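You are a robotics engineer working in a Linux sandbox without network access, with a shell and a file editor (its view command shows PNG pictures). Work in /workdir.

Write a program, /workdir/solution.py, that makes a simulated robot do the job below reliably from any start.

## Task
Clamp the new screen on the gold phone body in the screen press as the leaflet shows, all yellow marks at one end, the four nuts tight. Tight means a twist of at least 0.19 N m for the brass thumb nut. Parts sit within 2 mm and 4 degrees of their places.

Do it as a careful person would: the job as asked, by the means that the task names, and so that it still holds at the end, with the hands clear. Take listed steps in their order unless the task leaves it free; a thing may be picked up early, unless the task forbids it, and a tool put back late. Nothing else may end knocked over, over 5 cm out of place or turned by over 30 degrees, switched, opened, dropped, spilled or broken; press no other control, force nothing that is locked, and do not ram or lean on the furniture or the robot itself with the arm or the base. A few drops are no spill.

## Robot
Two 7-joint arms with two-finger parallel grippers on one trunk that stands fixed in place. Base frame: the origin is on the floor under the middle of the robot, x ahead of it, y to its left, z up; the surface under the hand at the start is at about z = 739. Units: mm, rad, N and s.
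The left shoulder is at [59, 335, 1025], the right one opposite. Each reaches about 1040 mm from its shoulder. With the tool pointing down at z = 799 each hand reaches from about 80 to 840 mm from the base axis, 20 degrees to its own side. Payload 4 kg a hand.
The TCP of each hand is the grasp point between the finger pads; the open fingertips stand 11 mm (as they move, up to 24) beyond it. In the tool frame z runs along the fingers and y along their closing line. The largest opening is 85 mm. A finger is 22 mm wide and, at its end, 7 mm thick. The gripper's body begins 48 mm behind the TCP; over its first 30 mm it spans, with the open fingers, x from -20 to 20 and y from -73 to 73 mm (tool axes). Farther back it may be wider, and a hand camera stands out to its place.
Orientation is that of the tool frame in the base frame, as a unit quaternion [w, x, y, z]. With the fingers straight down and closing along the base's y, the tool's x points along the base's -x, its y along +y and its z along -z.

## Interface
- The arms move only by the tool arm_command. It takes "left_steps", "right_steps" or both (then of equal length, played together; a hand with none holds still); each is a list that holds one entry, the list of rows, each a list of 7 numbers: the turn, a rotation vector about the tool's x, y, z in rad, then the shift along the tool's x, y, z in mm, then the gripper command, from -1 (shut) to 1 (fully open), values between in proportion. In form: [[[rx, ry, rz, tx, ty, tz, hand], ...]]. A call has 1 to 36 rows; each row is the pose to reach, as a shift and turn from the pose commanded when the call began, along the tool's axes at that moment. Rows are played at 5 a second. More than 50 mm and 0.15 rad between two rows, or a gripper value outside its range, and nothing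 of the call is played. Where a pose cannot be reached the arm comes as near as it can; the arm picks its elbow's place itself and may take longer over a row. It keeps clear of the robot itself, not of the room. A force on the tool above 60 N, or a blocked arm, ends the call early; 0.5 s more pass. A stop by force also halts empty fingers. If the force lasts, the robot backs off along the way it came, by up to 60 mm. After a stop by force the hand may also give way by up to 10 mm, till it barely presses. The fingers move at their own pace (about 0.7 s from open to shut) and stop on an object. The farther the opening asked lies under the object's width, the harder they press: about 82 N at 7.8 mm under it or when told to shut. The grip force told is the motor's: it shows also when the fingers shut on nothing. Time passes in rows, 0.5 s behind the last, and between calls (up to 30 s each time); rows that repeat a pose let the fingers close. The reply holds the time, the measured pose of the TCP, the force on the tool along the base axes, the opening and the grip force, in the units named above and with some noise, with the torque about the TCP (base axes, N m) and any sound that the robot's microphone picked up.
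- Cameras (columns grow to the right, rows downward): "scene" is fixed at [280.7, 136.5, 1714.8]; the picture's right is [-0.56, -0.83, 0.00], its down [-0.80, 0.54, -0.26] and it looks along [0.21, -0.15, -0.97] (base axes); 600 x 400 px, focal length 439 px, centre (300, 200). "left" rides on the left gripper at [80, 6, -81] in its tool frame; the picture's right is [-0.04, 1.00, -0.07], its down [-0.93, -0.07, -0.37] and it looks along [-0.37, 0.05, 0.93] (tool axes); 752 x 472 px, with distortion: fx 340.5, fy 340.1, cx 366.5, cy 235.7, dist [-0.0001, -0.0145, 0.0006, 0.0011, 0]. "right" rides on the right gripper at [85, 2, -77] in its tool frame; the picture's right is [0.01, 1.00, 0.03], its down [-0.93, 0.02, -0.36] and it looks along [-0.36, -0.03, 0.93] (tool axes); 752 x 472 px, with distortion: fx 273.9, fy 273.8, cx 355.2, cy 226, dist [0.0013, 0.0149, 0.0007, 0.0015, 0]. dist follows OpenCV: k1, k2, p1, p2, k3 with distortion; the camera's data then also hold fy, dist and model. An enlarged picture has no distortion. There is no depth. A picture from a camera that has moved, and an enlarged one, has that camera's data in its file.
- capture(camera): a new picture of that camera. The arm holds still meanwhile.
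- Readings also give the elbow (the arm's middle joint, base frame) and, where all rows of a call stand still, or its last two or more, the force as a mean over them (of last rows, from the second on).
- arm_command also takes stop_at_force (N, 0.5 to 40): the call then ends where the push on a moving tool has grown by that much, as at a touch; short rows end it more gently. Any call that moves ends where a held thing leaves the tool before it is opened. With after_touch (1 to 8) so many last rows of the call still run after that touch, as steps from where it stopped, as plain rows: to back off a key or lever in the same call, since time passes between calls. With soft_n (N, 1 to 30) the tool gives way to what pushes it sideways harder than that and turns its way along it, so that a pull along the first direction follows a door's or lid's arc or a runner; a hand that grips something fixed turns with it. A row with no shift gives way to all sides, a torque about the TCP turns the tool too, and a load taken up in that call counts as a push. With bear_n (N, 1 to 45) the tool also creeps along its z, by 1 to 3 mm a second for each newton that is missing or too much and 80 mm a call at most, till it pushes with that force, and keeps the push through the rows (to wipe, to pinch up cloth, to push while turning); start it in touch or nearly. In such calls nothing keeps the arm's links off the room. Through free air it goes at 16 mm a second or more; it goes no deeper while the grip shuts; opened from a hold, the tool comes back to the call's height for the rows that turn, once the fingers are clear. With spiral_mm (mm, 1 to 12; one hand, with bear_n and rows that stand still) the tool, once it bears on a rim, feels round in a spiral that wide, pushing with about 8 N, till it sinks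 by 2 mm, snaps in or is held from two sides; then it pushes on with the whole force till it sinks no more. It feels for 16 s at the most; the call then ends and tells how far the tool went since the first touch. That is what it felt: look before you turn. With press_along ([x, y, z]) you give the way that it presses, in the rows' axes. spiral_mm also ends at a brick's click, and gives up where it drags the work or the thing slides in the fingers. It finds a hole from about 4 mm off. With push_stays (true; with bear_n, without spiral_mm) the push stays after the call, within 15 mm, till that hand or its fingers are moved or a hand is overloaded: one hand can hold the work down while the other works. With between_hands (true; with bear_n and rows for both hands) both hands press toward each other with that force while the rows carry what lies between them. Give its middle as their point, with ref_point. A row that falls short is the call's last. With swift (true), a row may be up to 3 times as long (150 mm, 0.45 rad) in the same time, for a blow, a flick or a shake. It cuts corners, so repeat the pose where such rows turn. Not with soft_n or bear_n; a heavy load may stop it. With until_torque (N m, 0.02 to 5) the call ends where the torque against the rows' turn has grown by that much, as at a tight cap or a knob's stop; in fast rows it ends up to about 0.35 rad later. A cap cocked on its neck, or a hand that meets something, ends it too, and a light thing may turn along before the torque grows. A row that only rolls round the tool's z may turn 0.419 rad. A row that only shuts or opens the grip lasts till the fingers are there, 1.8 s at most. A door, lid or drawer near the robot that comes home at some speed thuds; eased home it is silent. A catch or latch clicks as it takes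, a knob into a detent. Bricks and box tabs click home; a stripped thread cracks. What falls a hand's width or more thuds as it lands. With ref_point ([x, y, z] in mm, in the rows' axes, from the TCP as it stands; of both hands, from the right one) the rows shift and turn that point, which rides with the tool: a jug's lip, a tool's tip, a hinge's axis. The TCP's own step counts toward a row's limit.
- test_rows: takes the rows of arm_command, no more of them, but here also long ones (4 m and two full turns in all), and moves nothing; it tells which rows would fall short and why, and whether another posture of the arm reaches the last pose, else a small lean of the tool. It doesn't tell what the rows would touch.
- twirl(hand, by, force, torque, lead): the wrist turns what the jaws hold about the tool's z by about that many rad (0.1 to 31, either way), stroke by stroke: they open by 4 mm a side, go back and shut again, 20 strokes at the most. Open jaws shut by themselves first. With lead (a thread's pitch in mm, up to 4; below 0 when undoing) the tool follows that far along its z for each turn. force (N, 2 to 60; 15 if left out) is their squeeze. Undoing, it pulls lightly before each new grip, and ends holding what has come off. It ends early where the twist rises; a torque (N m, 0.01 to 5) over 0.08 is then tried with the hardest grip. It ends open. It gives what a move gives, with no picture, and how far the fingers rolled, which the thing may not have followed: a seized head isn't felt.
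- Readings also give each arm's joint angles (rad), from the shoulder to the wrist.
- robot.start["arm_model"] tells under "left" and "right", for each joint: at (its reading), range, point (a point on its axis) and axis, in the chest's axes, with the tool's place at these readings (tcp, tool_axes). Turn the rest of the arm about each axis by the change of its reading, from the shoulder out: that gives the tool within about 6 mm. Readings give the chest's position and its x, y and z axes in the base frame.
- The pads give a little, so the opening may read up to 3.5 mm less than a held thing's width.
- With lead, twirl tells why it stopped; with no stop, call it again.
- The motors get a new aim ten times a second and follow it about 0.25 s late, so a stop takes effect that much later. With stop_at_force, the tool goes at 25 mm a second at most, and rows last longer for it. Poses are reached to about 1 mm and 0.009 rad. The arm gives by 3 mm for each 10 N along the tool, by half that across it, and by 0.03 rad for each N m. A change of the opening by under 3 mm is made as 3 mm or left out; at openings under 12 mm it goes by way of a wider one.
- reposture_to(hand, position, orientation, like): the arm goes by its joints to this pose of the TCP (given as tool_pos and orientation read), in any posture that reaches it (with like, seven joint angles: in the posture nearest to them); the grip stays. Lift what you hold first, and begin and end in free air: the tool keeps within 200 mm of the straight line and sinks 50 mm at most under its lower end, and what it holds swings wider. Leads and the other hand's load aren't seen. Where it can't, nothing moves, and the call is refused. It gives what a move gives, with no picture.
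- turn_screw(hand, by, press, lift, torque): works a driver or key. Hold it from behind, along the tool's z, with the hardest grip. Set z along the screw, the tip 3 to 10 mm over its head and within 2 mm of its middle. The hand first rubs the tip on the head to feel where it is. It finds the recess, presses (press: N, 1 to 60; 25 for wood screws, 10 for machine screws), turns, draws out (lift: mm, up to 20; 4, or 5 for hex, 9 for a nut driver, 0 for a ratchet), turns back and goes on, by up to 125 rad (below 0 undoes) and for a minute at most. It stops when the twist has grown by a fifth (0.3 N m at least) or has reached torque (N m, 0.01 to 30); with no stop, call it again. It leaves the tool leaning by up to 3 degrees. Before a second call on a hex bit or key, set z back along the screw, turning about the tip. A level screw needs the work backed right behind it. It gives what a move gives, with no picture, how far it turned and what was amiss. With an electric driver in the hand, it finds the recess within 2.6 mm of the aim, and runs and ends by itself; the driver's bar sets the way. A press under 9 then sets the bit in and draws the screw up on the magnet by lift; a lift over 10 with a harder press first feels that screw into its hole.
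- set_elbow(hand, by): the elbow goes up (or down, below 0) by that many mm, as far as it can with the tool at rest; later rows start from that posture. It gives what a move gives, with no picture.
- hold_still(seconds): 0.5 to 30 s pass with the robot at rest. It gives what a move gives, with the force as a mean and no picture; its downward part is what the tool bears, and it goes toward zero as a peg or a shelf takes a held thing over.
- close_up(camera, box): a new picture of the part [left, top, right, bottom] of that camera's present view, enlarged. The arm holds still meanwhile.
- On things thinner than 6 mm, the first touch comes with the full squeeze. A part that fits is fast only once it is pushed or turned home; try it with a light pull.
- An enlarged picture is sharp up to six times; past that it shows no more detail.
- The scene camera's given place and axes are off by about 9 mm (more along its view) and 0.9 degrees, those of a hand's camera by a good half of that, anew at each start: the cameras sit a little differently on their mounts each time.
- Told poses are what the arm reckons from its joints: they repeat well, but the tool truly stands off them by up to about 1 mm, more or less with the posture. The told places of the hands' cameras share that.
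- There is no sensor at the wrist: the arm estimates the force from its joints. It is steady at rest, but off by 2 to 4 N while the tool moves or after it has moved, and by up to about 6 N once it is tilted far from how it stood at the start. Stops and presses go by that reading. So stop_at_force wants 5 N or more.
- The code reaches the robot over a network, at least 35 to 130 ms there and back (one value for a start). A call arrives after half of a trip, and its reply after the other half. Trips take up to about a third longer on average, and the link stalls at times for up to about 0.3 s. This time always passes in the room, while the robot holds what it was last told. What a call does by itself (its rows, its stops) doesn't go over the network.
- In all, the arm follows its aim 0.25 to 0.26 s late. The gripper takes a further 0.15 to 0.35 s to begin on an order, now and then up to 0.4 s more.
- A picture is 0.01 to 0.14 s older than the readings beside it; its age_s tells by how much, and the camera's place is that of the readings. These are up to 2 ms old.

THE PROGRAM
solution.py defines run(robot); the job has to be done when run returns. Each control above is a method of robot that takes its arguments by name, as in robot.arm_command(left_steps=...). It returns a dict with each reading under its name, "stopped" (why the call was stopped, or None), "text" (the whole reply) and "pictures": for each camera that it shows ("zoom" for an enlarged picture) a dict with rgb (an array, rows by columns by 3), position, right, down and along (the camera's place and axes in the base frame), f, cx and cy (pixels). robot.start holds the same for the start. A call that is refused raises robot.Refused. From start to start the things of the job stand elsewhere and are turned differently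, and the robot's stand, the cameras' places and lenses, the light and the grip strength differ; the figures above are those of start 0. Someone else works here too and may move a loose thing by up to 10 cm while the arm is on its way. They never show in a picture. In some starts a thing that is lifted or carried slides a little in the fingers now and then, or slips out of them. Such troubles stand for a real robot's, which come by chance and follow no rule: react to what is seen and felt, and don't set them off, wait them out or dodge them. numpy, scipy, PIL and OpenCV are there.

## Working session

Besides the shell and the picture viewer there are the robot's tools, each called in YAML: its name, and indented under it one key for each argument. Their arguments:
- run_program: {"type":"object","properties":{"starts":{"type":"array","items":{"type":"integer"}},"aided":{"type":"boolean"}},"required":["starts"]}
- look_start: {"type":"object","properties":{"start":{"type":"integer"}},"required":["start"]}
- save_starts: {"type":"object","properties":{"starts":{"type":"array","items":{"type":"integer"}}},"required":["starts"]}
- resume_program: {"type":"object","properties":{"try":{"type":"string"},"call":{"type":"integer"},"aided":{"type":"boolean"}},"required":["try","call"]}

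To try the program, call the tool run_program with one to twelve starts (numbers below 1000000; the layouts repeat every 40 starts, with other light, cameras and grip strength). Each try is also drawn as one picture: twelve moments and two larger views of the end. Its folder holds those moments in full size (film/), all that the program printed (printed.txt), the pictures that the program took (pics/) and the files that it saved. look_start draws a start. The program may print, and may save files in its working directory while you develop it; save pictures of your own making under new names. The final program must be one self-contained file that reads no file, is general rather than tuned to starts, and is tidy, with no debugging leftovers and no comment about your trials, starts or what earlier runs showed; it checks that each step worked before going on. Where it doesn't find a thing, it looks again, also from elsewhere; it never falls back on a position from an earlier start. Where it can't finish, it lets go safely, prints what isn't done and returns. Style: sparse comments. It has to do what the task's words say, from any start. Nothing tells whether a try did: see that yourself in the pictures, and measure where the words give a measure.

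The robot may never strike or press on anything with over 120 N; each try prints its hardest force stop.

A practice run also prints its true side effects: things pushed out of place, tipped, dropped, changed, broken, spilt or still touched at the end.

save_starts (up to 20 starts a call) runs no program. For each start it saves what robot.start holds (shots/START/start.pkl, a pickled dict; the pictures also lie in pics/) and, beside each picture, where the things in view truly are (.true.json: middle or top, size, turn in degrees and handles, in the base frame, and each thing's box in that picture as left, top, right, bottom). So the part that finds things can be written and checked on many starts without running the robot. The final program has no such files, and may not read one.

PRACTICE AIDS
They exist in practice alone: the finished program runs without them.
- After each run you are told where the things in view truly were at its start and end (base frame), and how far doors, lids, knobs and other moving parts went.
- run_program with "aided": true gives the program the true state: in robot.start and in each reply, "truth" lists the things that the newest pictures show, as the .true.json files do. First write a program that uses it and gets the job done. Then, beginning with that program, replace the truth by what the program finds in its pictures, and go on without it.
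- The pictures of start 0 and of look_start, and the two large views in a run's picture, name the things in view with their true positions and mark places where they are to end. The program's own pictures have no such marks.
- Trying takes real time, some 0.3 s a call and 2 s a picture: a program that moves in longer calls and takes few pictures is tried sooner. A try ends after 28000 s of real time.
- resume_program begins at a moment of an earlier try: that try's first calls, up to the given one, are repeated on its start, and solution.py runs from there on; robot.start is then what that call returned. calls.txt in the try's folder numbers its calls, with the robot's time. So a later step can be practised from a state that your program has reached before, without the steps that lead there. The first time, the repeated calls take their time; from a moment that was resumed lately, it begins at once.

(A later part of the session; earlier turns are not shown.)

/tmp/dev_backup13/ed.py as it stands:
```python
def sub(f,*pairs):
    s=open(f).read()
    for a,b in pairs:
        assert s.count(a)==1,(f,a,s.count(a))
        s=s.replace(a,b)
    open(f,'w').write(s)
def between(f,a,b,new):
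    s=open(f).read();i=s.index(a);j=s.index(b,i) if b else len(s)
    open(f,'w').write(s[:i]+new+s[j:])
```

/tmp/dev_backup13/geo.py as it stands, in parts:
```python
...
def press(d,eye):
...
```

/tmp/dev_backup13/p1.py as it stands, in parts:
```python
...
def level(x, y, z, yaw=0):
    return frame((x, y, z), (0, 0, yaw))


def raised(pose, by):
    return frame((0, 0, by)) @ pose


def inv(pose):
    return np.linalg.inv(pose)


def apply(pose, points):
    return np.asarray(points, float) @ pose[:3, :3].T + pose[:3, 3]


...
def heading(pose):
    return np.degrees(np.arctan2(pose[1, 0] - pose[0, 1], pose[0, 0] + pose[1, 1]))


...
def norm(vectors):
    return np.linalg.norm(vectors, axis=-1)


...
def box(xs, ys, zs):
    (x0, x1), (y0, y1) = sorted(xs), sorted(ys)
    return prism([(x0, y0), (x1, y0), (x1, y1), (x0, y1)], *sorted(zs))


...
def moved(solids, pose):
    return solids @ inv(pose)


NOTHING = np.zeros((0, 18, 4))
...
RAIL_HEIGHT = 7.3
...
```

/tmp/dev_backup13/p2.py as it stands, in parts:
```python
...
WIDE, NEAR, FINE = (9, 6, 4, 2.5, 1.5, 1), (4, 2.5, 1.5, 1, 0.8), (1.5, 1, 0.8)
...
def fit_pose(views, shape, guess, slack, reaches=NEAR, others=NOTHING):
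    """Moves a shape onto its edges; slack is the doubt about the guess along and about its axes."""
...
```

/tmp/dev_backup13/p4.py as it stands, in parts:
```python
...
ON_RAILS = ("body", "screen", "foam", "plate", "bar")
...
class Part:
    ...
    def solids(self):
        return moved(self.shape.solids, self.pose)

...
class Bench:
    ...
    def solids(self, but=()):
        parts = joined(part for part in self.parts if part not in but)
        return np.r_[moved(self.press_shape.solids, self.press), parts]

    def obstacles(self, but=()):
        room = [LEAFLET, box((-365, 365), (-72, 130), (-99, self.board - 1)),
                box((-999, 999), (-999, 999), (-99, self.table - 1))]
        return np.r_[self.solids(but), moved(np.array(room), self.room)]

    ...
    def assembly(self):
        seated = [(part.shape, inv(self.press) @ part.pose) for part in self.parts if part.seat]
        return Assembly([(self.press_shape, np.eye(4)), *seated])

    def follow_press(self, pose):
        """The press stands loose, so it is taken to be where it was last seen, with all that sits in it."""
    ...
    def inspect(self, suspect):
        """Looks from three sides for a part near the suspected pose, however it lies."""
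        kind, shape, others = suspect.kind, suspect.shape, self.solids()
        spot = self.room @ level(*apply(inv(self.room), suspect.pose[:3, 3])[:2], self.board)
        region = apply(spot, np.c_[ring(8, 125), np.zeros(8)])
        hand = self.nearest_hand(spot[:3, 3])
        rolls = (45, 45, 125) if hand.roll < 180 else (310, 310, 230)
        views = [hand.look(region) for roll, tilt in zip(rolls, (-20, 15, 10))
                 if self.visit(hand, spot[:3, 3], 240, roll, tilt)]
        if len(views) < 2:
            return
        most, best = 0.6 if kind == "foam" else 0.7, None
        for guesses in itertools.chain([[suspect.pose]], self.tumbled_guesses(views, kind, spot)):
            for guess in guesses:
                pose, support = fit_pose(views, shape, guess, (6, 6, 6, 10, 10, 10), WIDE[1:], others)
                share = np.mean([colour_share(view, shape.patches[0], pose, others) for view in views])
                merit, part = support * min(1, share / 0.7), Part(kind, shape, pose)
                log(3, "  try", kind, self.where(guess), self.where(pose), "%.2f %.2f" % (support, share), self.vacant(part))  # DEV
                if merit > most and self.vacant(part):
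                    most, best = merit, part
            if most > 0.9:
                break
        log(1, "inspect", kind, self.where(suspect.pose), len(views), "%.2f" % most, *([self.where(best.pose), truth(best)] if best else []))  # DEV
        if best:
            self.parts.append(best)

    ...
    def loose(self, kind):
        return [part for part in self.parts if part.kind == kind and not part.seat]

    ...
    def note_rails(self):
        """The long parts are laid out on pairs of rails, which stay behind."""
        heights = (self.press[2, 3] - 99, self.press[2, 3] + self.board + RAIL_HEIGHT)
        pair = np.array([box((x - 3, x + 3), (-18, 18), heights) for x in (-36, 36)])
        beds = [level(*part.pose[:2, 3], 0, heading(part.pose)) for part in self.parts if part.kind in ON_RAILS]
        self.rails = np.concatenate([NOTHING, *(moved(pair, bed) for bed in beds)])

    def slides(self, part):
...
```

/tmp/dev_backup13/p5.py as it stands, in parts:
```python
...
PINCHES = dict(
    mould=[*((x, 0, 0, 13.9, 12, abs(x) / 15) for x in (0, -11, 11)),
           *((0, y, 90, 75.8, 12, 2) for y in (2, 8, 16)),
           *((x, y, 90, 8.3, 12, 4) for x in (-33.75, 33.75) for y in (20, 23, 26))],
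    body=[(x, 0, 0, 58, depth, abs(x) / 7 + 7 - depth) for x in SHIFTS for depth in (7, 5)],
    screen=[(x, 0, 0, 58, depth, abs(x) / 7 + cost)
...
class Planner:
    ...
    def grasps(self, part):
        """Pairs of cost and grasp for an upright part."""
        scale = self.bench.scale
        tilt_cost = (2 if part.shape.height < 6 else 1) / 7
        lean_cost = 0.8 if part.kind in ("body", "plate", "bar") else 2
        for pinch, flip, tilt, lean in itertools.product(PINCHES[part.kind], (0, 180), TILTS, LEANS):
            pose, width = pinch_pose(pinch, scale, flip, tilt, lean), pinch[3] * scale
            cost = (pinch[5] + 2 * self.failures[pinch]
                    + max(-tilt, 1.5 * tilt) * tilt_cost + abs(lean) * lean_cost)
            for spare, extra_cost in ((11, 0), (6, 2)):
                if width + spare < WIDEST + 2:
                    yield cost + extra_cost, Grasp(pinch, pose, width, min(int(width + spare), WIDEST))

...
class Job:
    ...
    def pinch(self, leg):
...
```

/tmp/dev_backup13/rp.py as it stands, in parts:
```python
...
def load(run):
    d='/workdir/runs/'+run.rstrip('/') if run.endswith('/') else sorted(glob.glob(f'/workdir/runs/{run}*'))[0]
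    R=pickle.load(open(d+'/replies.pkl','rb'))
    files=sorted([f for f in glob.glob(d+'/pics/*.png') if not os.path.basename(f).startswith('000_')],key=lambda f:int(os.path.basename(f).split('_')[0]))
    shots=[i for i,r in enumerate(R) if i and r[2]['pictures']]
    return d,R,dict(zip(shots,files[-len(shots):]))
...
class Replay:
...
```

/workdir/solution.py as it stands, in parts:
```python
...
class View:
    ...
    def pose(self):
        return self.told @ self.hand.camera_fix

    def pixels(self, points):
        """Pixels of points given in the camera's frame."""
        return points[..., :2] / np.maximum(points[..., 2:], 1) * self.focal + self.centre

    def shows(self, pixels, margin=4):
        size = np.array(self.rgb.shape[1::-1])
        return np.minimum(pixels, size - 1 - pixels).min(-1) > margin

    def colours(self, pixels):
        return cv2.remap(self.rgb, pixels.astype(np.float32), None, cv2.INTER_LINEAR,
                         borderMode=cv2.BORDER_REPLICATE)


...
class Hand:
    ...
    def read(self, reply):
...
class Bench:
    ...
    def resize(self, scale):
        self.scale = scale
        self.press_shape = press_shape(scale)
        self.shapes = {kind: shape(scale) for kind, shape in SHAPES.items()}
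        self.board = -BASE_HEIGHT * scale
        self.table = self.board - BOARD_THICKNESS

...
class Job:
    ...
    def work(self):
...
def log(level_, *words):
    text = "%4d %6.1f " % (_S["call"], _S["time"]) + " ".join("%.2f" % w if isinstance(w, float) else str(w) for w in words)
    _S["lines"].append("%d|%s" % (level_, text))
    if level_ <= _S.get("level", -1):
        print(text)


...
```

View /workdir/runs/058_start772/film.png

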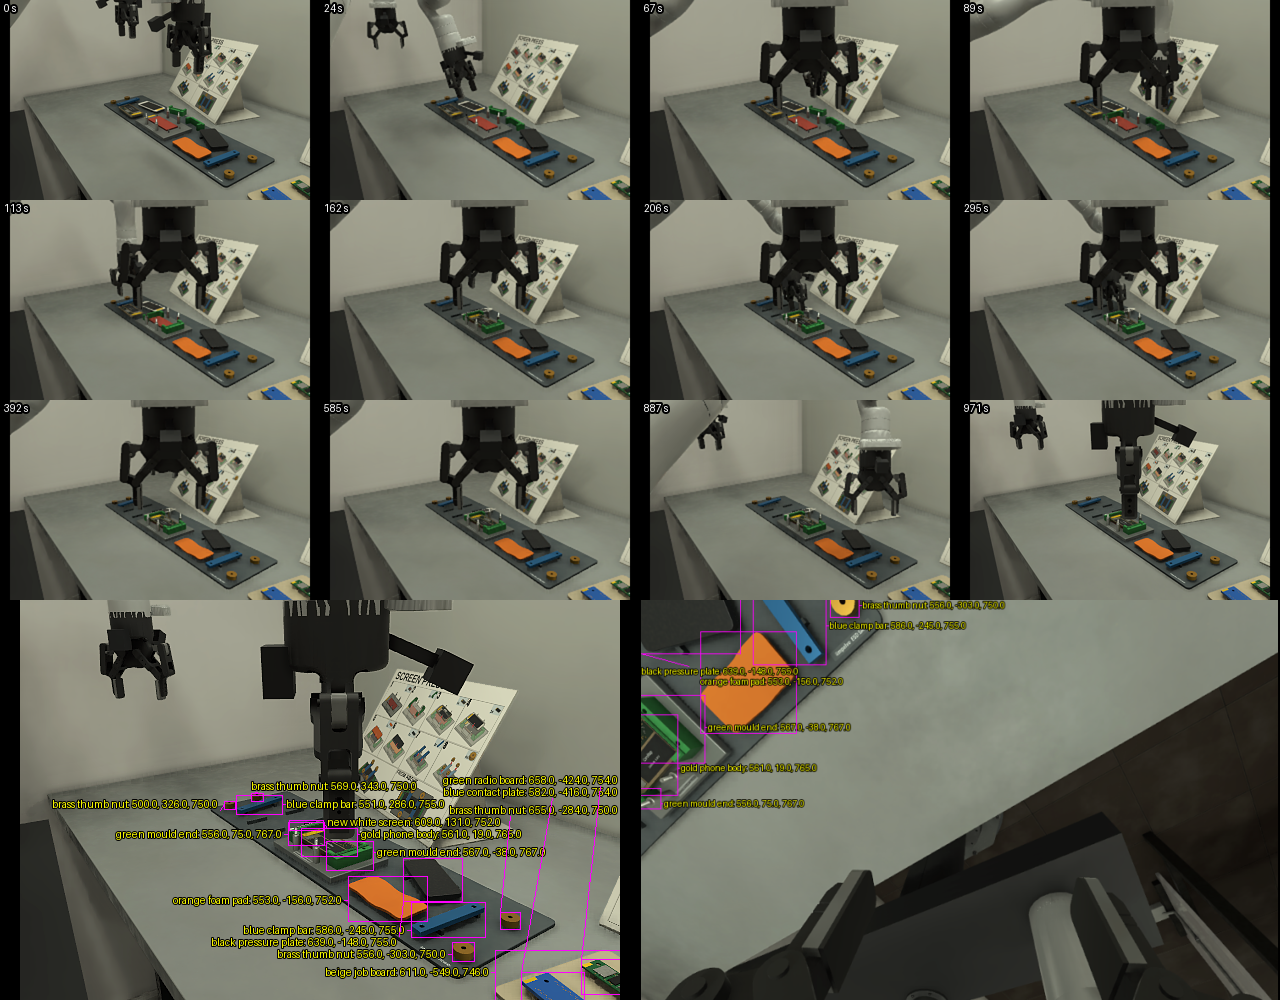

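```bash
cd /workdir && grep -E "^[012]\|" runs/058_start772/log.txt | awk '$2>=84 && $2<=112' | grep -v "cand" | cut -c1-230; python - <<'EOF'
import sys; sys.path.insert(0,'dev')
from rp import load
d,R,F=load('058_start772/');print([c for c in F if 85<c<180])
EOF
```

```text
1|  84  138.5 locate screen (-171.2 65.2 -1.1 y-172.8 s0.1) 0.98 c1.00 [0.29 0.33 0.61] [-0.05  0.15  0.01] 
2|  85  142.3   move left 15 err [-0.13  0.08  0.21] [0.13 0.37 0.09] F [ 0.7 -1.  -0.2] open 65.7 T -0.11 roll 271/297 
2|  86  143.5   move left 1 err [-0.29  0.16  0.05] [-0.36 -0.12  0.07] F [ 1.1 -1.1 -0.3] open 54.0 T -0.10 roll 271/296 
1|  86  143.5 gripped screen 54.2 54.0 [ 1.1 -1.1 -0.3] [-0.33  0.18  0.11]
2|  87  145.1   move left 5 err [ 0.39 -0.09  0.13] [-0.25 -0.08  0.14] F [ 1.4 -1.4 -1.7] open 54.0 T -0.12 roll 271/296 
1|  87  145.1 rises 15.10 [ 1.4 -1.4 -1.7]
2|  88  146.5   move left 4 err [-0.12 -0.16 -0.39] [0.11 0.3  0.01] F [ 1.7 -1.9 -1. ] open 54.0 T -0.12 roll 273/297 
2|  89  150.8   move left 22 err [ 6.04 21.62  0.18] [ -0.06  -0.01 -23.28] F [ 1.6 -2.2  0.9] open 49.5 T -0.03 roll 167/168 ['stopped in row 20 (left hand): the held thing left the tool; the commanded pose is now the measured on
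0|  89  150.8 RETRY screen it slipped out of the fingers
2|  90  155.8   move left 22 err [-0.58 -0.27 -0.16] [ 0.02 -0.19 -0.17] F [ 0.3 -1.1  0.3] open 85.2 T 0.02 roll 45/37 
2|  92  158.3   move left 9 err [ 0.19 -0.12  0.61] [-0.03  0.11  0.07] F [ 0.9 -1.4 -1.3] open 85.2 T -0.03 roll 78/65 
2|  94  161.9   move left 14 err [-0.14 -0.05  0.33] [ 0.01 -0.25 -0.11] F [ 0.4 -1.2  1.2] open 85.2 T -0.06 roll 136/133 
1|  95  161.9 inspect screen (-41.3 15.7 65.4 y45.5 s0.1) 3 0.95 (-108.4 52.6 -3.1 y89.5 s14.2) 
1|  95  161.9 plan screen ways_to_seat 13.1 left w 54/65 [ 0.   -0.89 16.7 ] tilt -0 lean 12 roll 187 | tilt -0 lean -2 roll 129 | (0.0 0.0 14.6 y0.0 s0.0)
2|  96  175.1   move left 16 err [ 0.07 -0.28 -0.37] [ 0.05 -0.27  0.2 ] F [ 0.8 -1.9 -0.5] open 65.1 T -0.12 roll 187/190 
1|  97  175.1 locate screen (-108.2 52.4 -2.9 y89.5 s14.3) 0.97 c1.00 [-0.2  -0.24  0.16] [-0.09  0.25  0.06] 
2|  98  179.2   move left 17 err [-0.42 -0.   -0.47] [ 0.26 -0.02  0.25] F [ 2.6 -0.8  1.9] open 65.1 T -0.07 roll 184/187 
2|  99  184.8   move left 1 err [0.31 4.1  0.87] [ 0.18  0.08 -0.74] F [0.2 3.2 3.4] open 57.9 T 0.03 roll 185/188 
1|  99  184.8 gripped screen 54.2 57.9 [0.2 3.2 3.4] [0.18 4.1  0.73]
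2| 100  186.8   move left 1 err [0.21 2.97 0.81] [-0.24  0.28 -0.61] F [ 1.7 -1.9  1. ] open 65.1 T -0.16 roll 184/187 
0| 100  186.8 RETRY screen the fingers did not get hold
2| 101  188.7   move left 6 err [ 0.2  -1.74 -0.23] [-0.15  0.    0.36] F [ 1.3 -1.4  0.4] open 65.1 T -0.17 roll 187/190 
2| 102  193.2   move left 20 err [ 0.03 -1.2  -0.85] [-0.3  -0.03  0.42] F [-0.3 -2.4 -0.7] open 85.2 T -0.10 roll 306/319 
2| 104  195.8   move left 9 err [ 0.13 -1.13  0.13] [0.24 0.27 0.17] F [ 1.3 -1.3  0.6] open 85.2 T -0.06 roll 270/290 
2| 106  199.3   move left 14 err [ 0.26 -0.69 -0.65] [-0.26 -0.16 -0.16] F [ 0.5 -1.3 -0.9] open 85.2 T -0.07 roll 215/223 
1| 107  199.3 inspect screen (-108.2 52.4 -2.9 y89.5 s14.3) 3 0.92 (-108.3 52.7 -2.9 y89.9 s14.1) 
1| 107  199.3 plan screen ways_to_seat 10.2 left w 54/65 [ 0.  -0.  17.9] tilt -0 lean 14 roll 183 | tilt -0 lean 0 roll 127 | (0.0 0.0 14.6 y0.0 s0.0)
2| 108  202.1   move left 8 err [ 0.34 -0.65 -0.05] [-0.2  -0.14 -0.01] F [ 0.7 -2.3  1.8] open 65.1 T -0.11 roll 182/187 
1| 109  202.1 locate screen (-108.5 52.8 -3.2 y90.0 s14.2) 0.97 c1.00 [ 0.08  0.31 -0.19] [-0.09  0.01  0.02] 
2| 110  206.5   move left 18 err [-0.31 -0.33 -0.16] [ 0.   -0.13  0.01] F [ 1.2 -1.6 -0.8] open 65.1 T 0.05 roll 178/183 
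2| 111  207.7   move left 1 err [-0.42  6.47  1.19] [ 0.59 -0.15 -0.23] F [-2.9  5.7  2.5] open 50.1 T -0.10 roll 178/184 
1| 111  207.7 gripped screen 54.2 50.1 [-2.9  5.7  2.5] [-0.51  6.37  1.14]
2| 112  209.3   move left 1 err [-0.42  6.77  1.39] [ 0.59 -0.15 -0.23] F [ 0.8 -2.4 -0.8] open 65.7 T -0.07 roll 178/184 
0| 112  209.3 RETRY screen the fingers did not get hold
[91, 93, 95, 97, 103, 105, 107, 109, 115, 117, 119, 121, 127, 129, 131, 133, 140, 142, 144, 146, 153, 155, 157, 159, 166, 168, 170, 172, 174, 177, 179]
```

```bash
cd /workdir && python dev/rp.py 058_start772/ 2 91 95 97 159 168 170
```

```text
(no output)
```

View /tmp/m.png

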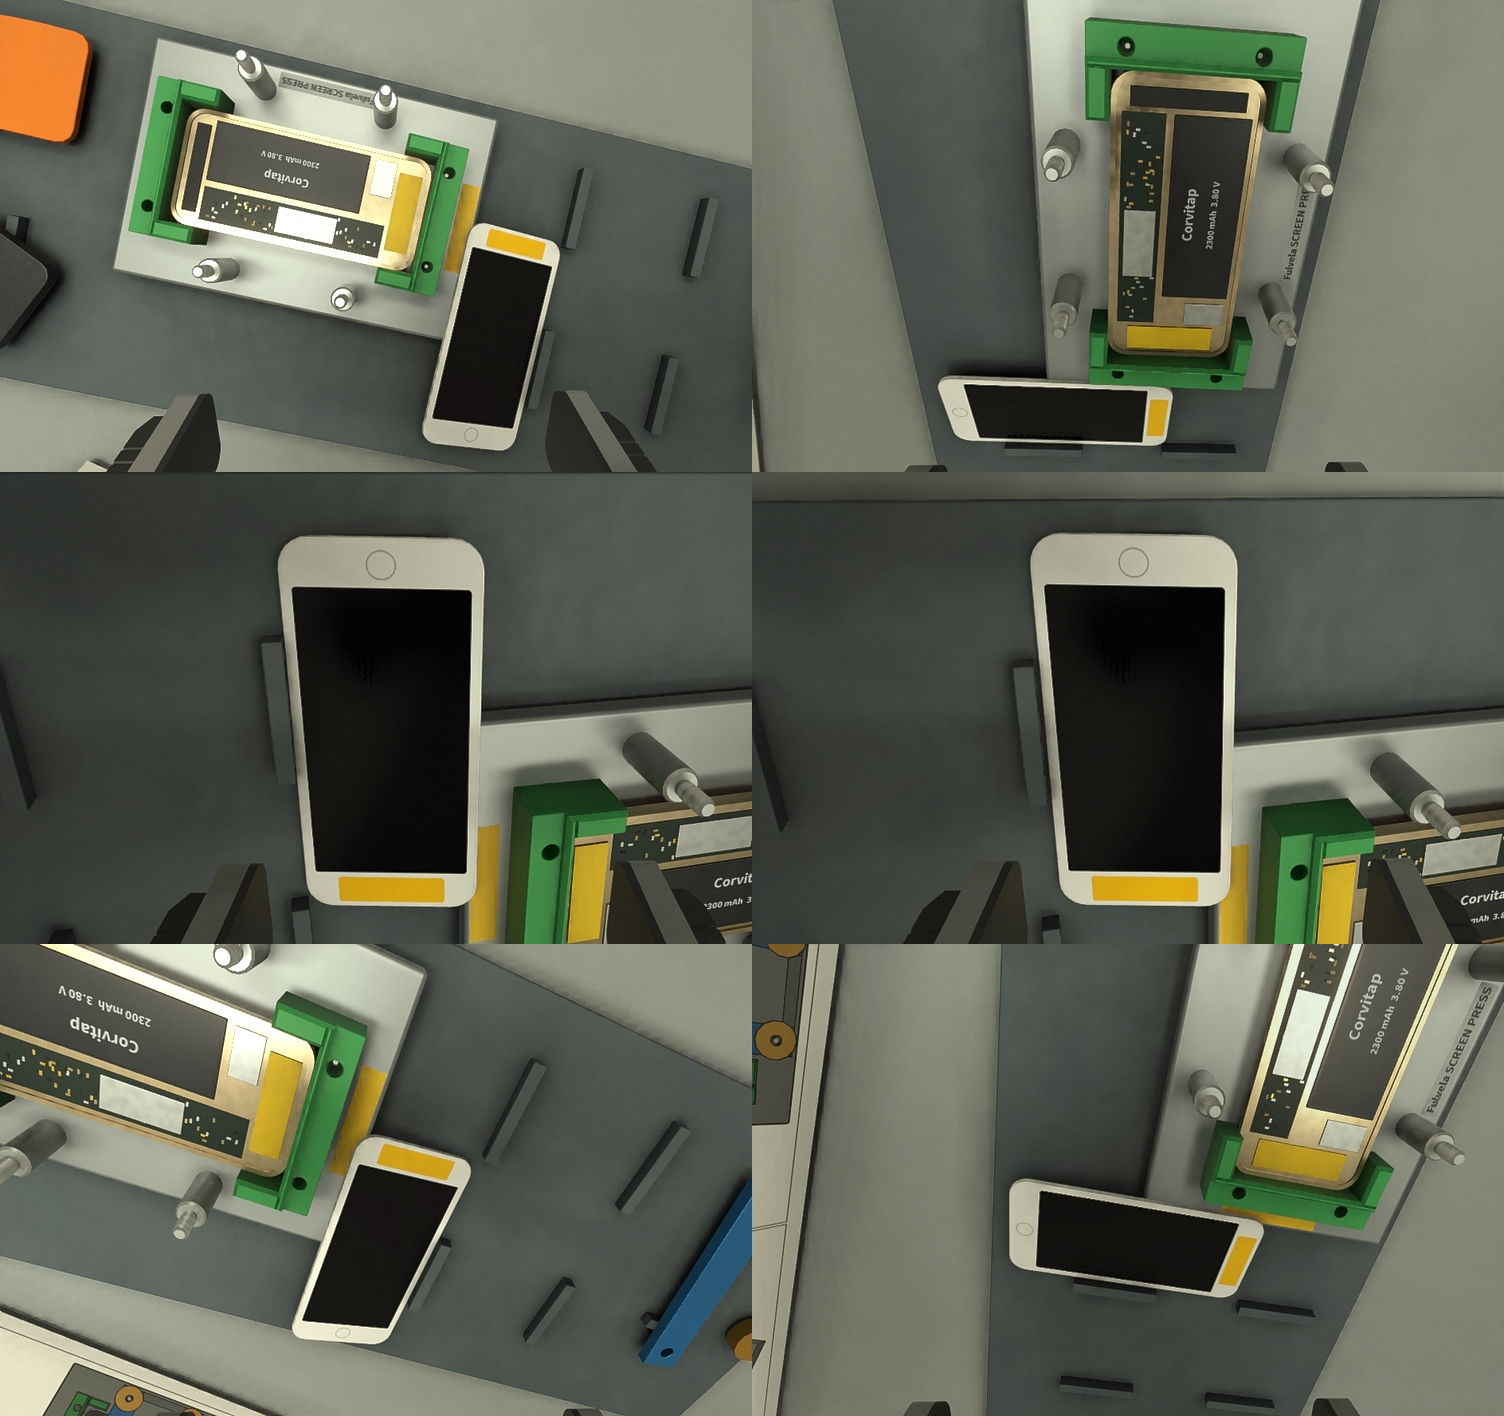

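```bash
cd /workdir && cat > /tmp/rails.py <<'EOF'
import sys; sys.path.insert(0,'dev')
from rp import *
import cv2,io,contextlib
ims=[]
for run in sys.argv[1:]:
    views=[]
    r=Replay(run);G={'__name__':'sol'}
    exec(open(r.d+'/solution.py').read(),G);G['_S']['level']=-2
    V=G['View'].__init__
    def init(s,*a): V(s,*a);s.call=r.i;views.append(s)
    G['View'].__init__=init
    job=G['Job'](G['_Recorder'](r))
    with contextlib.redirect_stdout(io.StringIO()):
        try: job.work()
        except (Done,G['GiveUp']): pass
    b=job.bench;k=2.2
    xs,ys=np.arange(-340,340,1/k),np.arange(135,-70,-1/k);x,y=np.meshgrid(xs,ys)
    P=G['apply'](b.room,np.dstack([x,y,0*x+b.board+G['RAIL_HEIGHT']]))
    out=np.zeros(P.shape,np.float32)
    for v in views[2:]:
        px=v.pixels(G['apply'](G['inv'](v.pose),P));ok=v.shows(px)
        sp=P[2::5,2::5];eye=v.pose[:3,3]
        hid=G['blocked'](v.fingers,sp.reshape(-1,3),eye,4).reshape(sp.shape[:2])
        ok&=~(cv2.resize(hid.astype(np.float32),x.shape[::-1])>0)&(np.linalg.norm(P-eye,axis=-1)<420)
        out[ok]=v.colours(px)[ok]
    out=np.clip(out*1.7,0,255).astype(np.uint8)
    m=(G['beyond_faces'](b.rails,(P-(0,0,1)).reshape(-1,3)).max(1)<0).any(0).reshape(x.shape).astype(np.uint8)
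    out[(cv2.dilate(m,np.ones((3,3)))-m)>0]=(255,0,255)
    print(run,b.scale);ims.append(out)
Image.fromarray(np.vstack(ims)).save('/tmp/m.png')
EOF
python /tmp/rails.py 058_start716/ 058_start729/ 058_start650/; grep -n "RAIL_HEIGHT" dev/p1.py; grep -n "def box" -A8 dev/p1.py; grep -n "def beyond_faces" -A14 dev/p1.py
```

```text
058_start716/ 0.9615167071302664
058_start729/ 1.079131882620867
058_start650/ 0.9918803749328206
139:RAIL_HEIGHT = 7.3
82:def box(xs, ys, zs):
83-    (x0, x1), (y0, y1) = sorted(xs), sorted(ys)
84-    return prism([(x0, y0), (x1, y0), (x1, y1), (x0, y1)], *sorted(zs))
85-
86-
87-def ring(count, radius=1.0):
88-    angles = (np.arange(count) + 0.5) * 2 * np.pi / count
89-    return radius * np.c_[np.cos(angles), np.sin(angles)]
90-
108:def beyond_faces(solids, points):
109-    return solids[..., :3] @ np.transpose(points) + solids[..., 3:]
110-
111-
112-def clearance(solids, points):
113-    return beyond_faces(solids, points).max(1).min()
114-
115-
116-def blocked(solids, points, eye, grow=0.0):
117-    """Which of the sight lines from the points to the eye cross a solid."""
118-    near = beyond_faces(solids, points) - grow
119-    change = beyond_faces(solids, [eye]) - grow - near
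120-    change[np.abs(change) < 1e-9] = 1e-9
121-    crossing = -near / change
122-    enter = np.where(change < 0, crossing, 0).max(1, initial=0)
```

View /tmp/m.png

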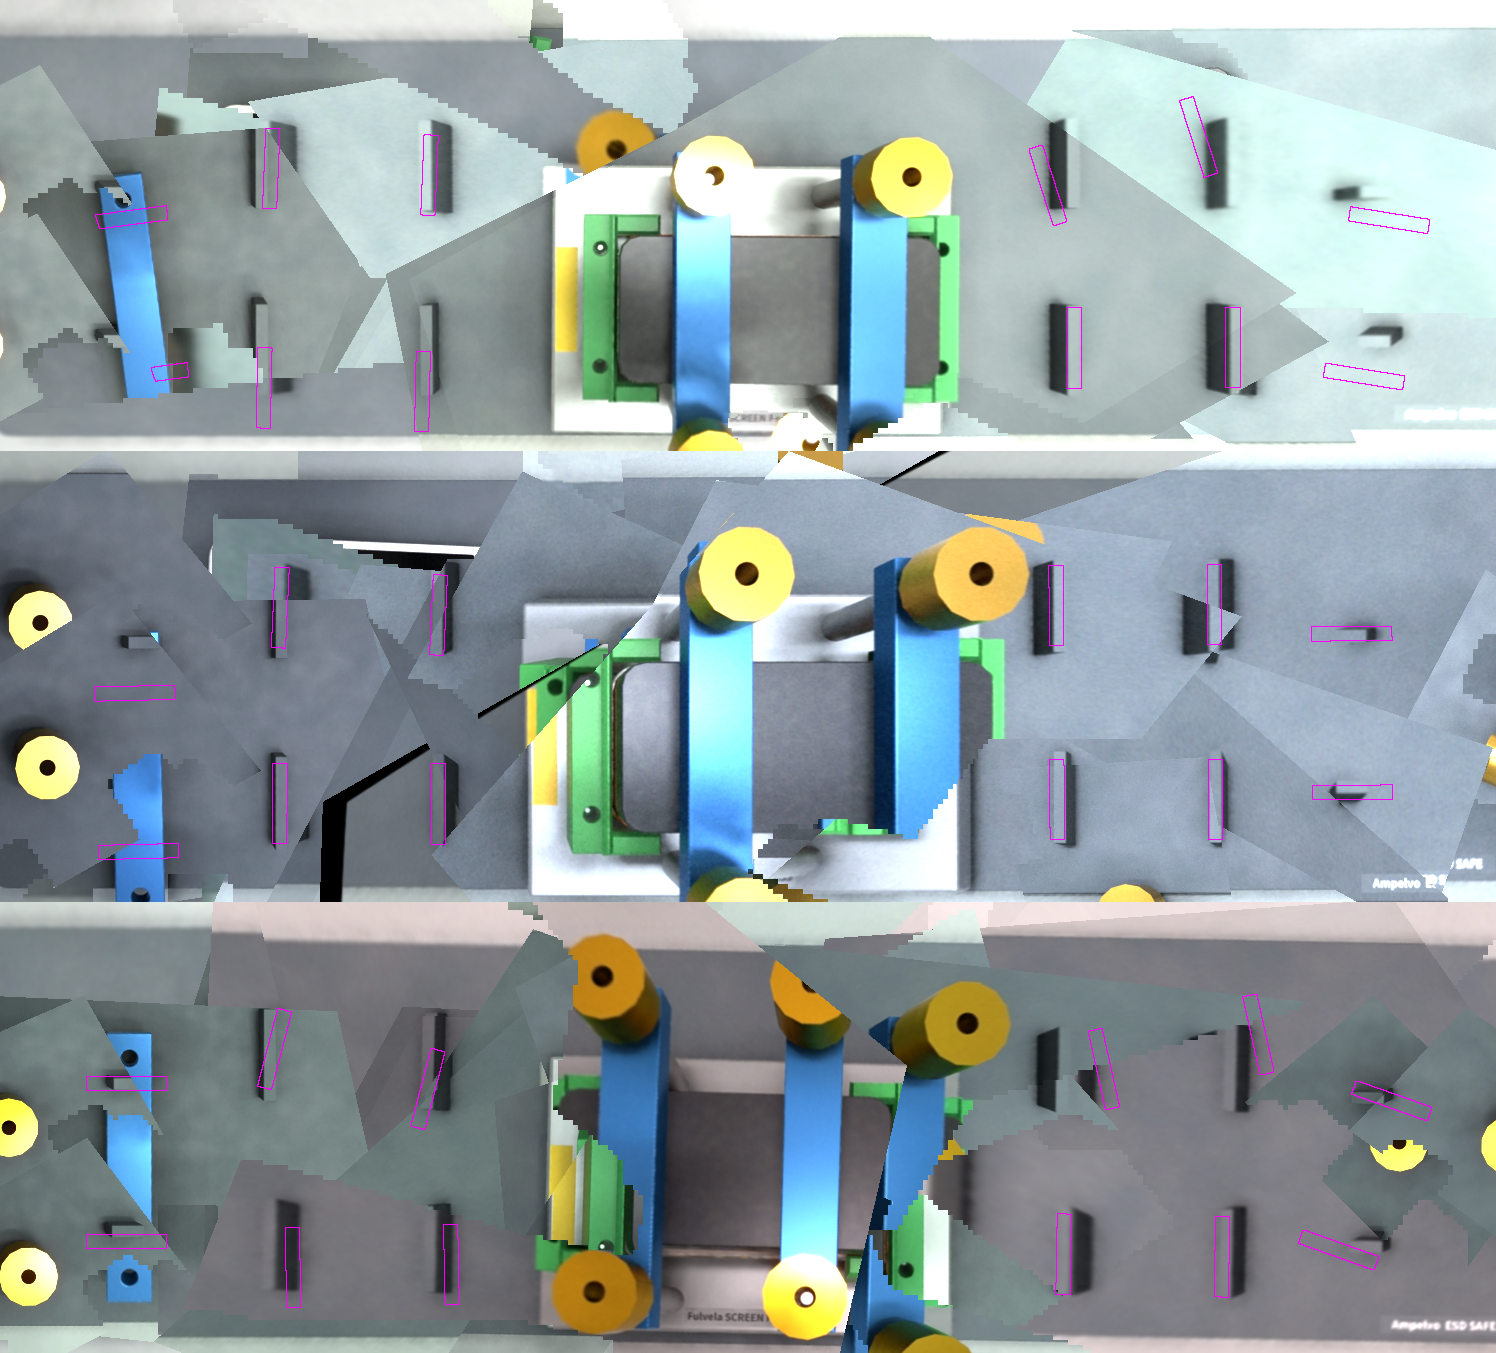

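```bash
cd /workdir && python - <<'EOF'
import json,numpy as np
np.set_printoptions(precision=1,suppress=True,linewidth=200)
D={}
for n in range(600,680):
    T={}
    for c in('left','right','scene'):
        t=json.load(open(f'shots/{n}/pics/000_{c}.true.json'));t=t if isinstance(t,list) else t.get('things',t)
        for x in t:T[(x['name'],tuple(x['centre']))]=x
    P=[x for x in T.values() if x['name']=='screen press']
    if not P: continue
    P=P[0];a=np.radians(P['yaw']);R=np.array([[np.cos(a),np.sin(a)],[-np.sin(a),np.cos(a)]])
    for x in T.values():
        p=R@(np.array(x['centre'][:2])-P['centre'][:2])
        D.setdefault((x['name'],int(np.sign(p[0])) if 'board' not in x['name'] else 0,bool(p[1]>20) if 'bar' not in x['name'] else 0),[]).append(p)
for k in sorted(D):
    if any(w in k[0] for w in('foam','body','screen','pressure','bar','grey job')): print(k,len(D[k]),np.percentile(D[k],[0,25,50,75,100],axis=0).T)
EOF
cat dev/mkresume.py; cat dev/cov.py
```

```text
('black pressure plate', -1, False) 26 [[-184.3 -182.8 -174.7 -171.2 -164.6]
 [ -42.4  -37.4  -32.1  -24.9  -16. ]]
('black pressure plate', 1, True) 53 [[165.2 172.3 177.3 183.8 195.4]
 [ 49.1  61.9  66.2  71.2  78.1]]
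('blue clamp bar', -1, 0) 79 [[-286.6 -279.8 -276.4 -269.8 -264.5]
 [  -7.3   10.1   13.6   15.9   29.3]]
('blue clamp bar', 1, 0) 79 [[262.5 268.8 276.1 283.5 291.9]
 [ -7.    6.   14.7  16.3  37.6]]
('gold phone body', -1, False) 53 [[-194.7 -182.5 -175.8 -172.  -165.6]
 [ -45.4  -27.9  -24.   -21.9  -10.8]]
('gold phone body', 1, True) 26 [[167.9 173.9 180.4 184.1 212. ]
 [ 58.1  61.8  64.4  75.3  78.3]]
('grey job board', 0, True) 74 [[-0.9 -0.5 -0.   0.1  1. ]
 [27.1 28.2 29.  29.2 30.1]]
('new white screen', -1, True) 79 [[-188.4 -180.9 -178.8 -174.3 -170. ]
 [  55.9   58.9   61.6   64.3   71. ]]
('orange foam pad', 1, False) 79 [[171.2 173.5 177.6 182.8 185. ]
 [-26.1 -24.6 -23.9 -23.1 -22. ]]
('screen press', 0, False) 79 [[0. 0. 0. 0. 0.]
 [0. 0. 0. 0. 0.]]
# mkresume.py run call exp.py : solution.py = current parts + the bench's state at that call + experiment(job)
import sys,base64,subprocess;sys.path.insert(0,'/workdir/dev')
from rp import *
G,job,fits=replay(sys.argv[1],int(sys.argv[2]));b=job.bench
L=lambda a:None if a is None else np.array(a).tolist()
st=dict(scale=float(b.scale),press=L(b.press),room=L(b.room),rails=L(getattr(b,"rails",pickle.load(open("/tmp/rails.pkl","rb")))),parts=[(p.kind,L(p.pose),None if p.seat is None else G['SEATS'].index(p.seat)) for p in b.parts],
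  hands=[dict({k:L(getattr(h,k)) for k in('aim','grip','mount','camera_fix','press','hold','parked')},part=b.parts.index(h.part) if h.part in b.parts else None) for h in b.hands])
open('/tmp/state.py','w').write('''
_STATE=%r
def _run(robot):
    robot.start["pictures"]={c:robot.capture(camera=c)["pictures"][c] for c in("left","right")}
    robot.start["arm_model"]={c:dict(point=[0,(58.5,335*k,0)]) for c,k in(("left",1),("right",-1))}
    job=Job(robot);b=job.bench;b.resize(_STATE["scale"]);b.press=np.array(_STATE["press"]);b.room=np.array(_STATE["room"]);b.rails=np.array(_STATE["rails"])
    for k,p,s in _STATE["parts"]:
        b.parts.append(Part(k,b.shapes[k],np.array(p)));b.parts[-1].seat=None if s is None else SEATS[s]
    for h,s in zip(b.hands,_STATE["hands"]):
        for k,v in s.items(): setattr(h,k,np.array(v) if isinstance(v,list) else v)
        h.part=None if s["part"] is None else b.parts[s["part"]]
    experiment(job)
'''%st)
subprocess.run(['python','/workdir/build.py','/tmp/state.py',*sys.argv[3:]])
# cov.py file [kinds] : planner coverage on resting poses
import sys;sys.path.insert(0,'/workdir/dev')
from lay import *
from collections import defaultdict
from multiprocessing import Pool
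def setup(case):
    s,k,pose=case
    b,part,rails=bench(s,k);b.rails=rails;b.parts.remove(part);part=Part(part.kind,part.shape,pose);b.parts.append(part)
    for p in b.loose(part.kind):
        if p is not part: p.seat=True
    return b,part,Planner(b,SEATS[k])
def one(case):
    b,part,pl=setup(case);S._S['lines'].clear();t=time.process_time()
    try:
        leg=pl.next_leg();how='aside' if leg.aside else 'seat'
        if 'ways_to_tip' in S._S['lines'][-1]: how='tip'
        if not leg.grasp.width: how='push'
    except GiveUp: how='NONE'
    return part.kind,how,b.where(part.pose),time.process_time()-t
def cases(): return [c for i in(1,2) for c in pickle.load(open(f'/workdir/dev/falls{i}.pkl','rb'))]
if __name__=='__main__':
    C=[(i,c) for i,c in enumerate(cases()) if SEATS[c[1]].kind in (sys.argv[1:] or SHAPES)]
    with Pool(2) as p: out=p.map(one,[c for _,c in C],8)
    t=defaultdict(Counter)
    for (i,c),(k,how,w,dt) in sorted(zip(C,out),key=lambda x:x[1][0]):
        t[k][how]+=1
        if how=='NONE': print(i,'start',c[0],'seat',c[1],k,w)
    for k in t: print(k,dict(t[k]),'max cpu %.1f'%max(o[3] for o in out if o[0]==k))
    pickle.dump([(i,o) for (i,c),o in zip(C,out)],open('/tmp/cov.pkl','wb'))
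```

```bash
cd /workdir && python - <<'EOF'
s=open('/tmp/rails.py').read()
s=s.replace("    b=job.bench;k=2.2\n","""    b=job.bench;k=2.2;box=G['box']
    b.rails=G['moved'](np.array([*(box((x - 3, x + 3), (y - 20, y + 20), (-99, 0)) for x in (-213, -142, 142, 213) for y in (-24, 62)),*(box((x - 8, x + 8), (y - 3, y + 3), (-99, 0)) for x in (-277, 277) for y in (-19, 48))]),G['raised'](b.room,b.board+7.3))
""").replace("r=Replay(run);","r=Replay(run,94 if '772' in run else 10**9);").replace("    for v in views[2:]:","    best=np.zeros(x.shape)\n    for v in views[2:]:").replace("        out[ok]=","        q=(eye-P)[...,2]/np.linalg.norm(P-eye,axis=-1)+(v.call>(90 if '772' in run else 135))+(v.call>175)*0.1;ok&=q>best;best[ok]=q[ok]\n        out[ok]=")
open('/tmp/rails.py','w').write(s)
EOF
python /tmp/rails.py 058_start772/ 058_start716/ 058_start648/
```

```text
058_start772/ 0.9338506979730841
058_start716/ 0.9615167071302664
058_start648/ 0.956726172839409
```

View /tmp/m.png

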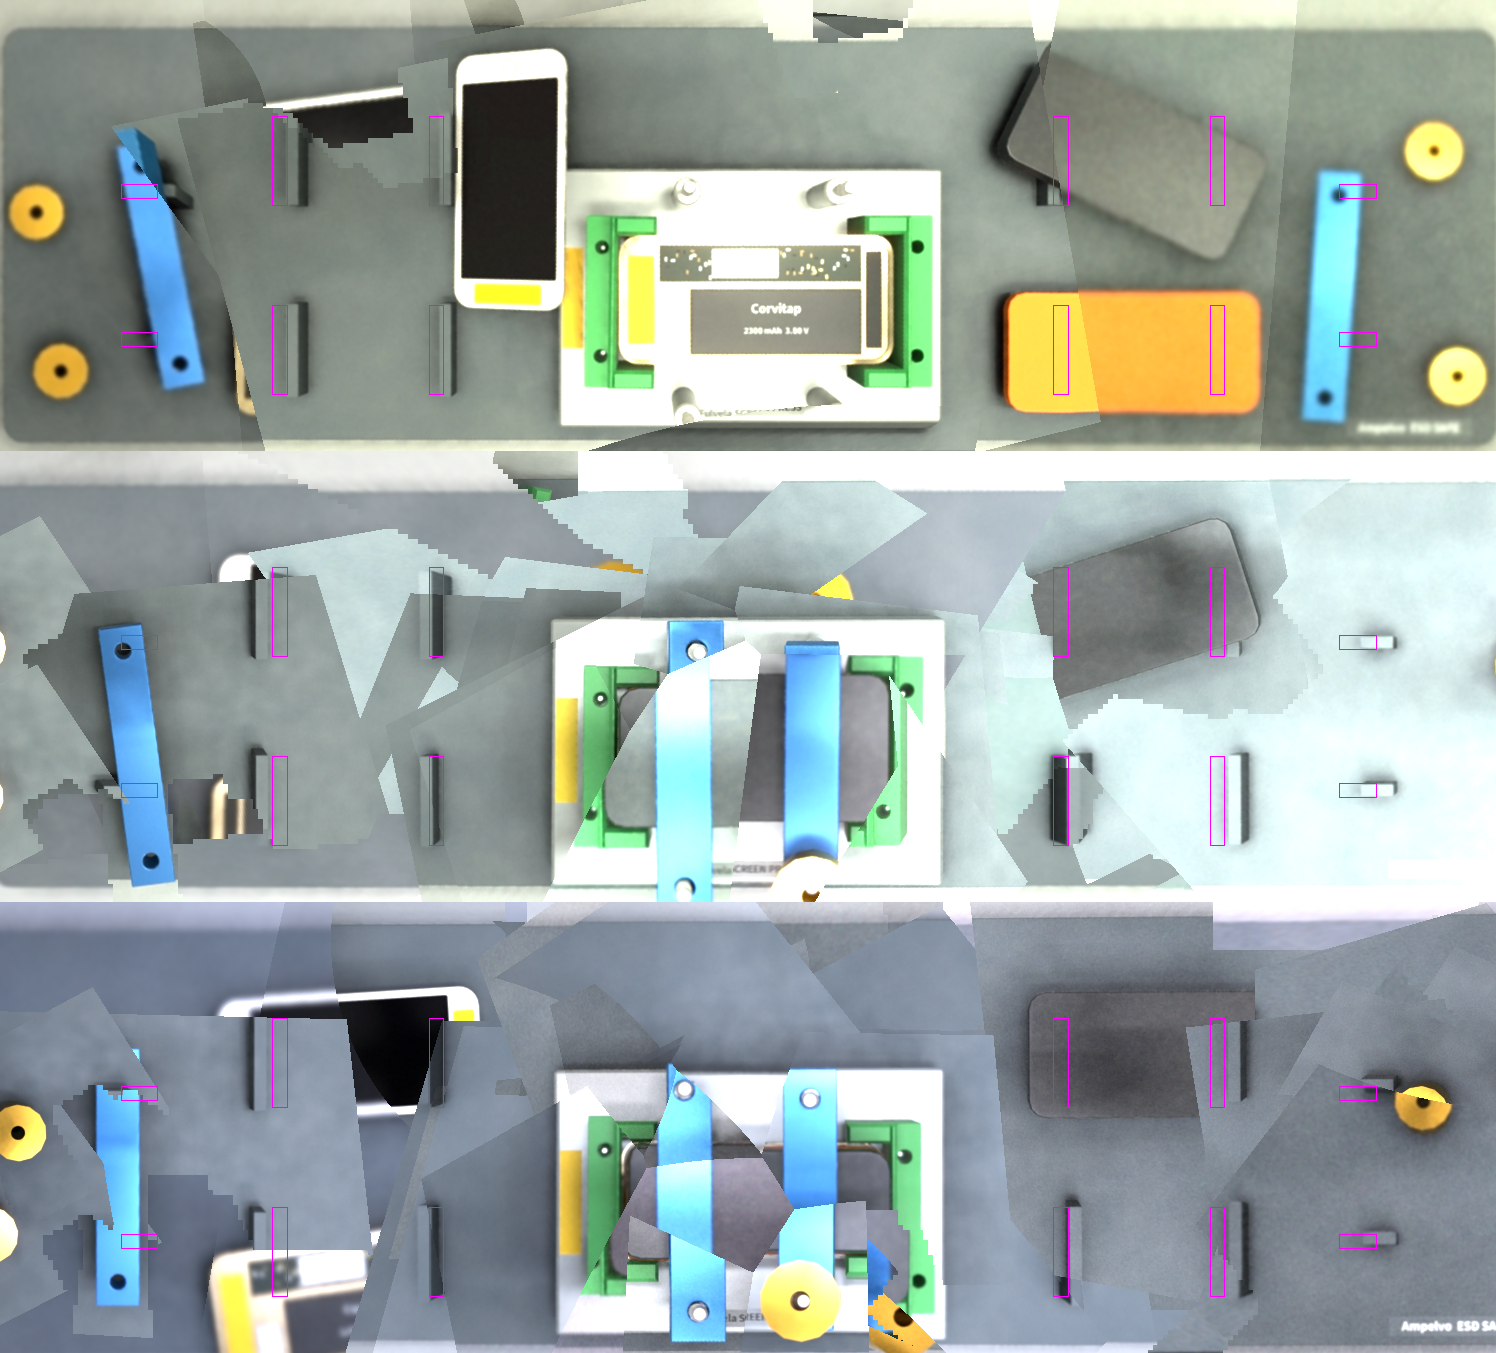

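```bash
cd /workdir && cat dev/lay.py | head -60; python build.py; cp solution.py /tmp/before_rails.py; python - <<'EOF'
import sys; sys.path.insert(0,'dev')
from ed import sub
sub('dev/p4.py',('''        """The long parts are laid out on pairs of rails, which stay behind."""
        heights = (self.press[2, 3] - 99, self.press[2, 3] + self.board + RAIL_HEIGHT)
        pair = np.array([box((x - 3, x + 3), (-18, 18), heights) for x in (-36, 36)])
        beds = [level(*part.pose[:2, 3], 0, heading(part.pose)) for part in self.parts if part.kind in ON_RAILS]
        self.rails = np.concatenate([NOTHING, *(moved(pair, bed) for bed in beds)])
''','''        """The board has rails for the long parts; the foam on its pair shows how far out they stand."""
        for foam in self.loose("foam"):
            bed = np.clip(abs(apply(inv(self.room), foam.pose[:3, 3])[0]), 170, 186)
            rails = [*(box(bed * x + np.array((-4, 4)), (y - 21, y + 21), (-99, -1))
                       for x in (-1.2, -0.8, 0.8, 1.2) for y in (-24, 62)),
                     *(box(bed * x + np.array((-8, 8)), (y - 4, y + 4), (-99, -1))
                       for x in (-1.555, 1.555) for y in (-19, 48))]
            self.rails = moved(np.array(rails), raised(self.room, self.board + RAIL_HEIGHT))
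'''),('return np.r_[self.solids(but), moved(np.array(room), self.room)]','return np.r_[self.solids(but), self.rails, moved(np.array(room), self.room)]'),
('''        kind, shape, others = suspect.kind, suspect.shape, self.solids()
''','''        kind, shape = suspect.kind, suspect.shape
'''),
('''        most, best = 0.6 if kind == "foam" else 0.7, None
''','''        if norm((spot - self.press)[:2, 3]) < 150:
            pose, support = fit_pose(views, self.assembly(), hand.press, (8, 8, 0.3, 0.05, 0.05, 4), WIDE)
            log(1, "press check %.2f" % support, (inv(hand.press) @ pose)[:3, 3], heading(inv(hand.press) @ pose))  # DEV
            if support > 0.65:
                self.follow_press(pose)
        others, most, best = self.solids(), 0.6 if kind == "foam" else 0.7, None
'''))
sub('dev/p5.py',('''            cost = (pinch[5] + 2 * self.failures[pinch]
                    + max(-tilt, 1.5 * tilt) * tilt_cost + abs(lean) * lean_cost)
''','''            alike = [each for each in PINCHES[part.kind] if norm(np.subtract(each[:3], pinch[:3])) < 15]
            cost = (pinch[5] + 0.5 * self.failures[pinch] + 1.5 * sum(self.failures[each] for each in alike)
                    + max(-tilt, 1.5 * tilt) * tilt_cost + abs(lean) * lean_cost)
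'''))
EOF
grep -n "WIDE\b.*=\|^WIDE\|^NEAR\|^FINE" dev/p2.py; grep -n "def fit_pose" -A32 dev/p2.py; grep -n "^def norm" -A3 dev/p1.py
```

```text
# true layouts as Bench objects
import sys,json,pickle,time,copy
sys.path.insert(0,'/workdir')
from solution import *
import solution as S
nm={v:k for k,v in S._NAMES.items()}
class R: Refused=KeyError
_c={}
def bench(s,upto):
    if s not in _c:
        r=R();r.start=pickle.load(open(f'/workdir/shots/{s}/start.pkl','rb'))
        T=list({(t['name'],tuple(t['centre'])):t for c in('scene','left','right') for t in json.load(open(f'/workdir/shots/{s}/pics/000_{c}.true.json'))['things']}.values())
        _c[s]=Job(r).bench,T
    b,T=_c[s];b.parts=[]
    P=[t for t in T if t['name']=='screen press']
    if not P: return None,None,None
    P=P[0];sc=P['size'][0]/184;b.room=b.press=level(*P['centre'][:2],P['foot_top_z'][0]+13*sc,P['yaw']);b.resize(sc)
    rails=[]
    for t in T:
        k=nm.get(t['name'])
        if not k: continue
        sh=b.shapes[k];p=level(*t['centre'],t['yaw']+(90 if k=='bar' else 0))
        p=level(*t['centre'],t['yaw']-90)@frame((0,-8.6*sc,7.9*sc)) if k=='mould' else raised(p,sh.height/2)
        b.parts.append(Part(k,sh,p))
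        if k not in('mould','nut','foam'):
            q=level(*p[:2,3],b.press[2,3]+b.board,heading(p));w=12 if k=='bar' else 24
            rails+=[moved(box((x-2.5,x+2.5),(-w,w),(-5,7.3)),q) for x in(-35,35)]
    for seat in SEATS[:upto]:
        ps=b.loose(seat.kind)
        if not ps: b.parts.append(Part(seat.kind,b.shapes[seat.kind],np.eye(4)));ps=b.parts[-1:]
        pose=b.press@level(*sc*np.array(seat[1:4]),seat.yaw)
        p=min(ps,key=lambda p:norm((p.pose-pose)[:3,3]));p.seat,p.pose=seat,pose
    seat=SEATS[upto];pose=b.press@level(*sc*np.array(seat[1:4]),seat.yaw)
    return b,min(b.loose(seat.kind),key=lambda p:norm((p.pose-pose)[:3,3]),default=None),np.array(rails)
1811 lines
99:WIDE, NEAR, FINE = (9, 6, 4, 2.5, 1.5, 1), (4, 2.5, 1.5, 1, 0.8), (1.5, 1, 0.8)
106:def fit_pose(views, shape, guess, slack, reaches=NEAR, others=NOTHING):
107-    """Moves a shape onto its edges; slack is the doubt about the guess along and about its axes."""
108-    pose, support = guess, 0
109-    prior = np.diag(1 / np.array(slack, float) ** 2)
110-    for reach in reaches:
111-        rows = np.concatenate([match_edges(view, shape, pose, reach, others) for view in views])
112-        if len(rows) < 20:
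113-            return Fit(guess, 0)
114-        points, planes, weight, pixel_size = rows[:, :3], rows[:, 3:7], rows[:, 7], rows[:, 8]
115-        noise = np.maximum((reach + shape.give) / 4, pixel_size / 2)
116-        for _ in range(4):
117-            local = planes @ pose
118-            miss = (local[:, :3] * points).sum(1) + local[:, 3]
119-            slopes = np.c_[local[:, :3], np.radians(np.cross(points, local[:, :3]))]
120-            weighted = slopes.T * (weight / (noise ** 2 + miss ** 2) / 2)
121-            drift = inv(guess) @ pose
122-            step = np.linalg.solve(weighted @ slopes + prior,
123-                                   -weighted @ miss - prior @ np.r_[drift[:3, 3], turn_of(drift)])
124-            pose = pose @ frame(step[:3], step[3:])
125-        support = np.mean((np.abs(miss) < 1.75 * noise) & (weight > 0.5))
126-    return Fit(pose, support)
127-
128-
129-def best_fit(view, shape, guesses, slack, others, reaches=NEAR):
130-    """The fit from the first guess, unless a wider search gives a clearly better one."""
131-    first = fit_pose([view], shape, guesses[0], slack, reaches, others)
132-    if first.support > 0.92:
133-        return first
134-    rival = strongest(fit_pose([view], shape, guess, slack, NEAR, others) for guess in guesses)
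135-    return rival if rival.support > first.support + 0.08 else first
136-
137-
138-def ramp(values, zero, one):
64:def norm(vectors):
65-    return np.linalg.norm(vectors, axis=-1)
66-
67-
```

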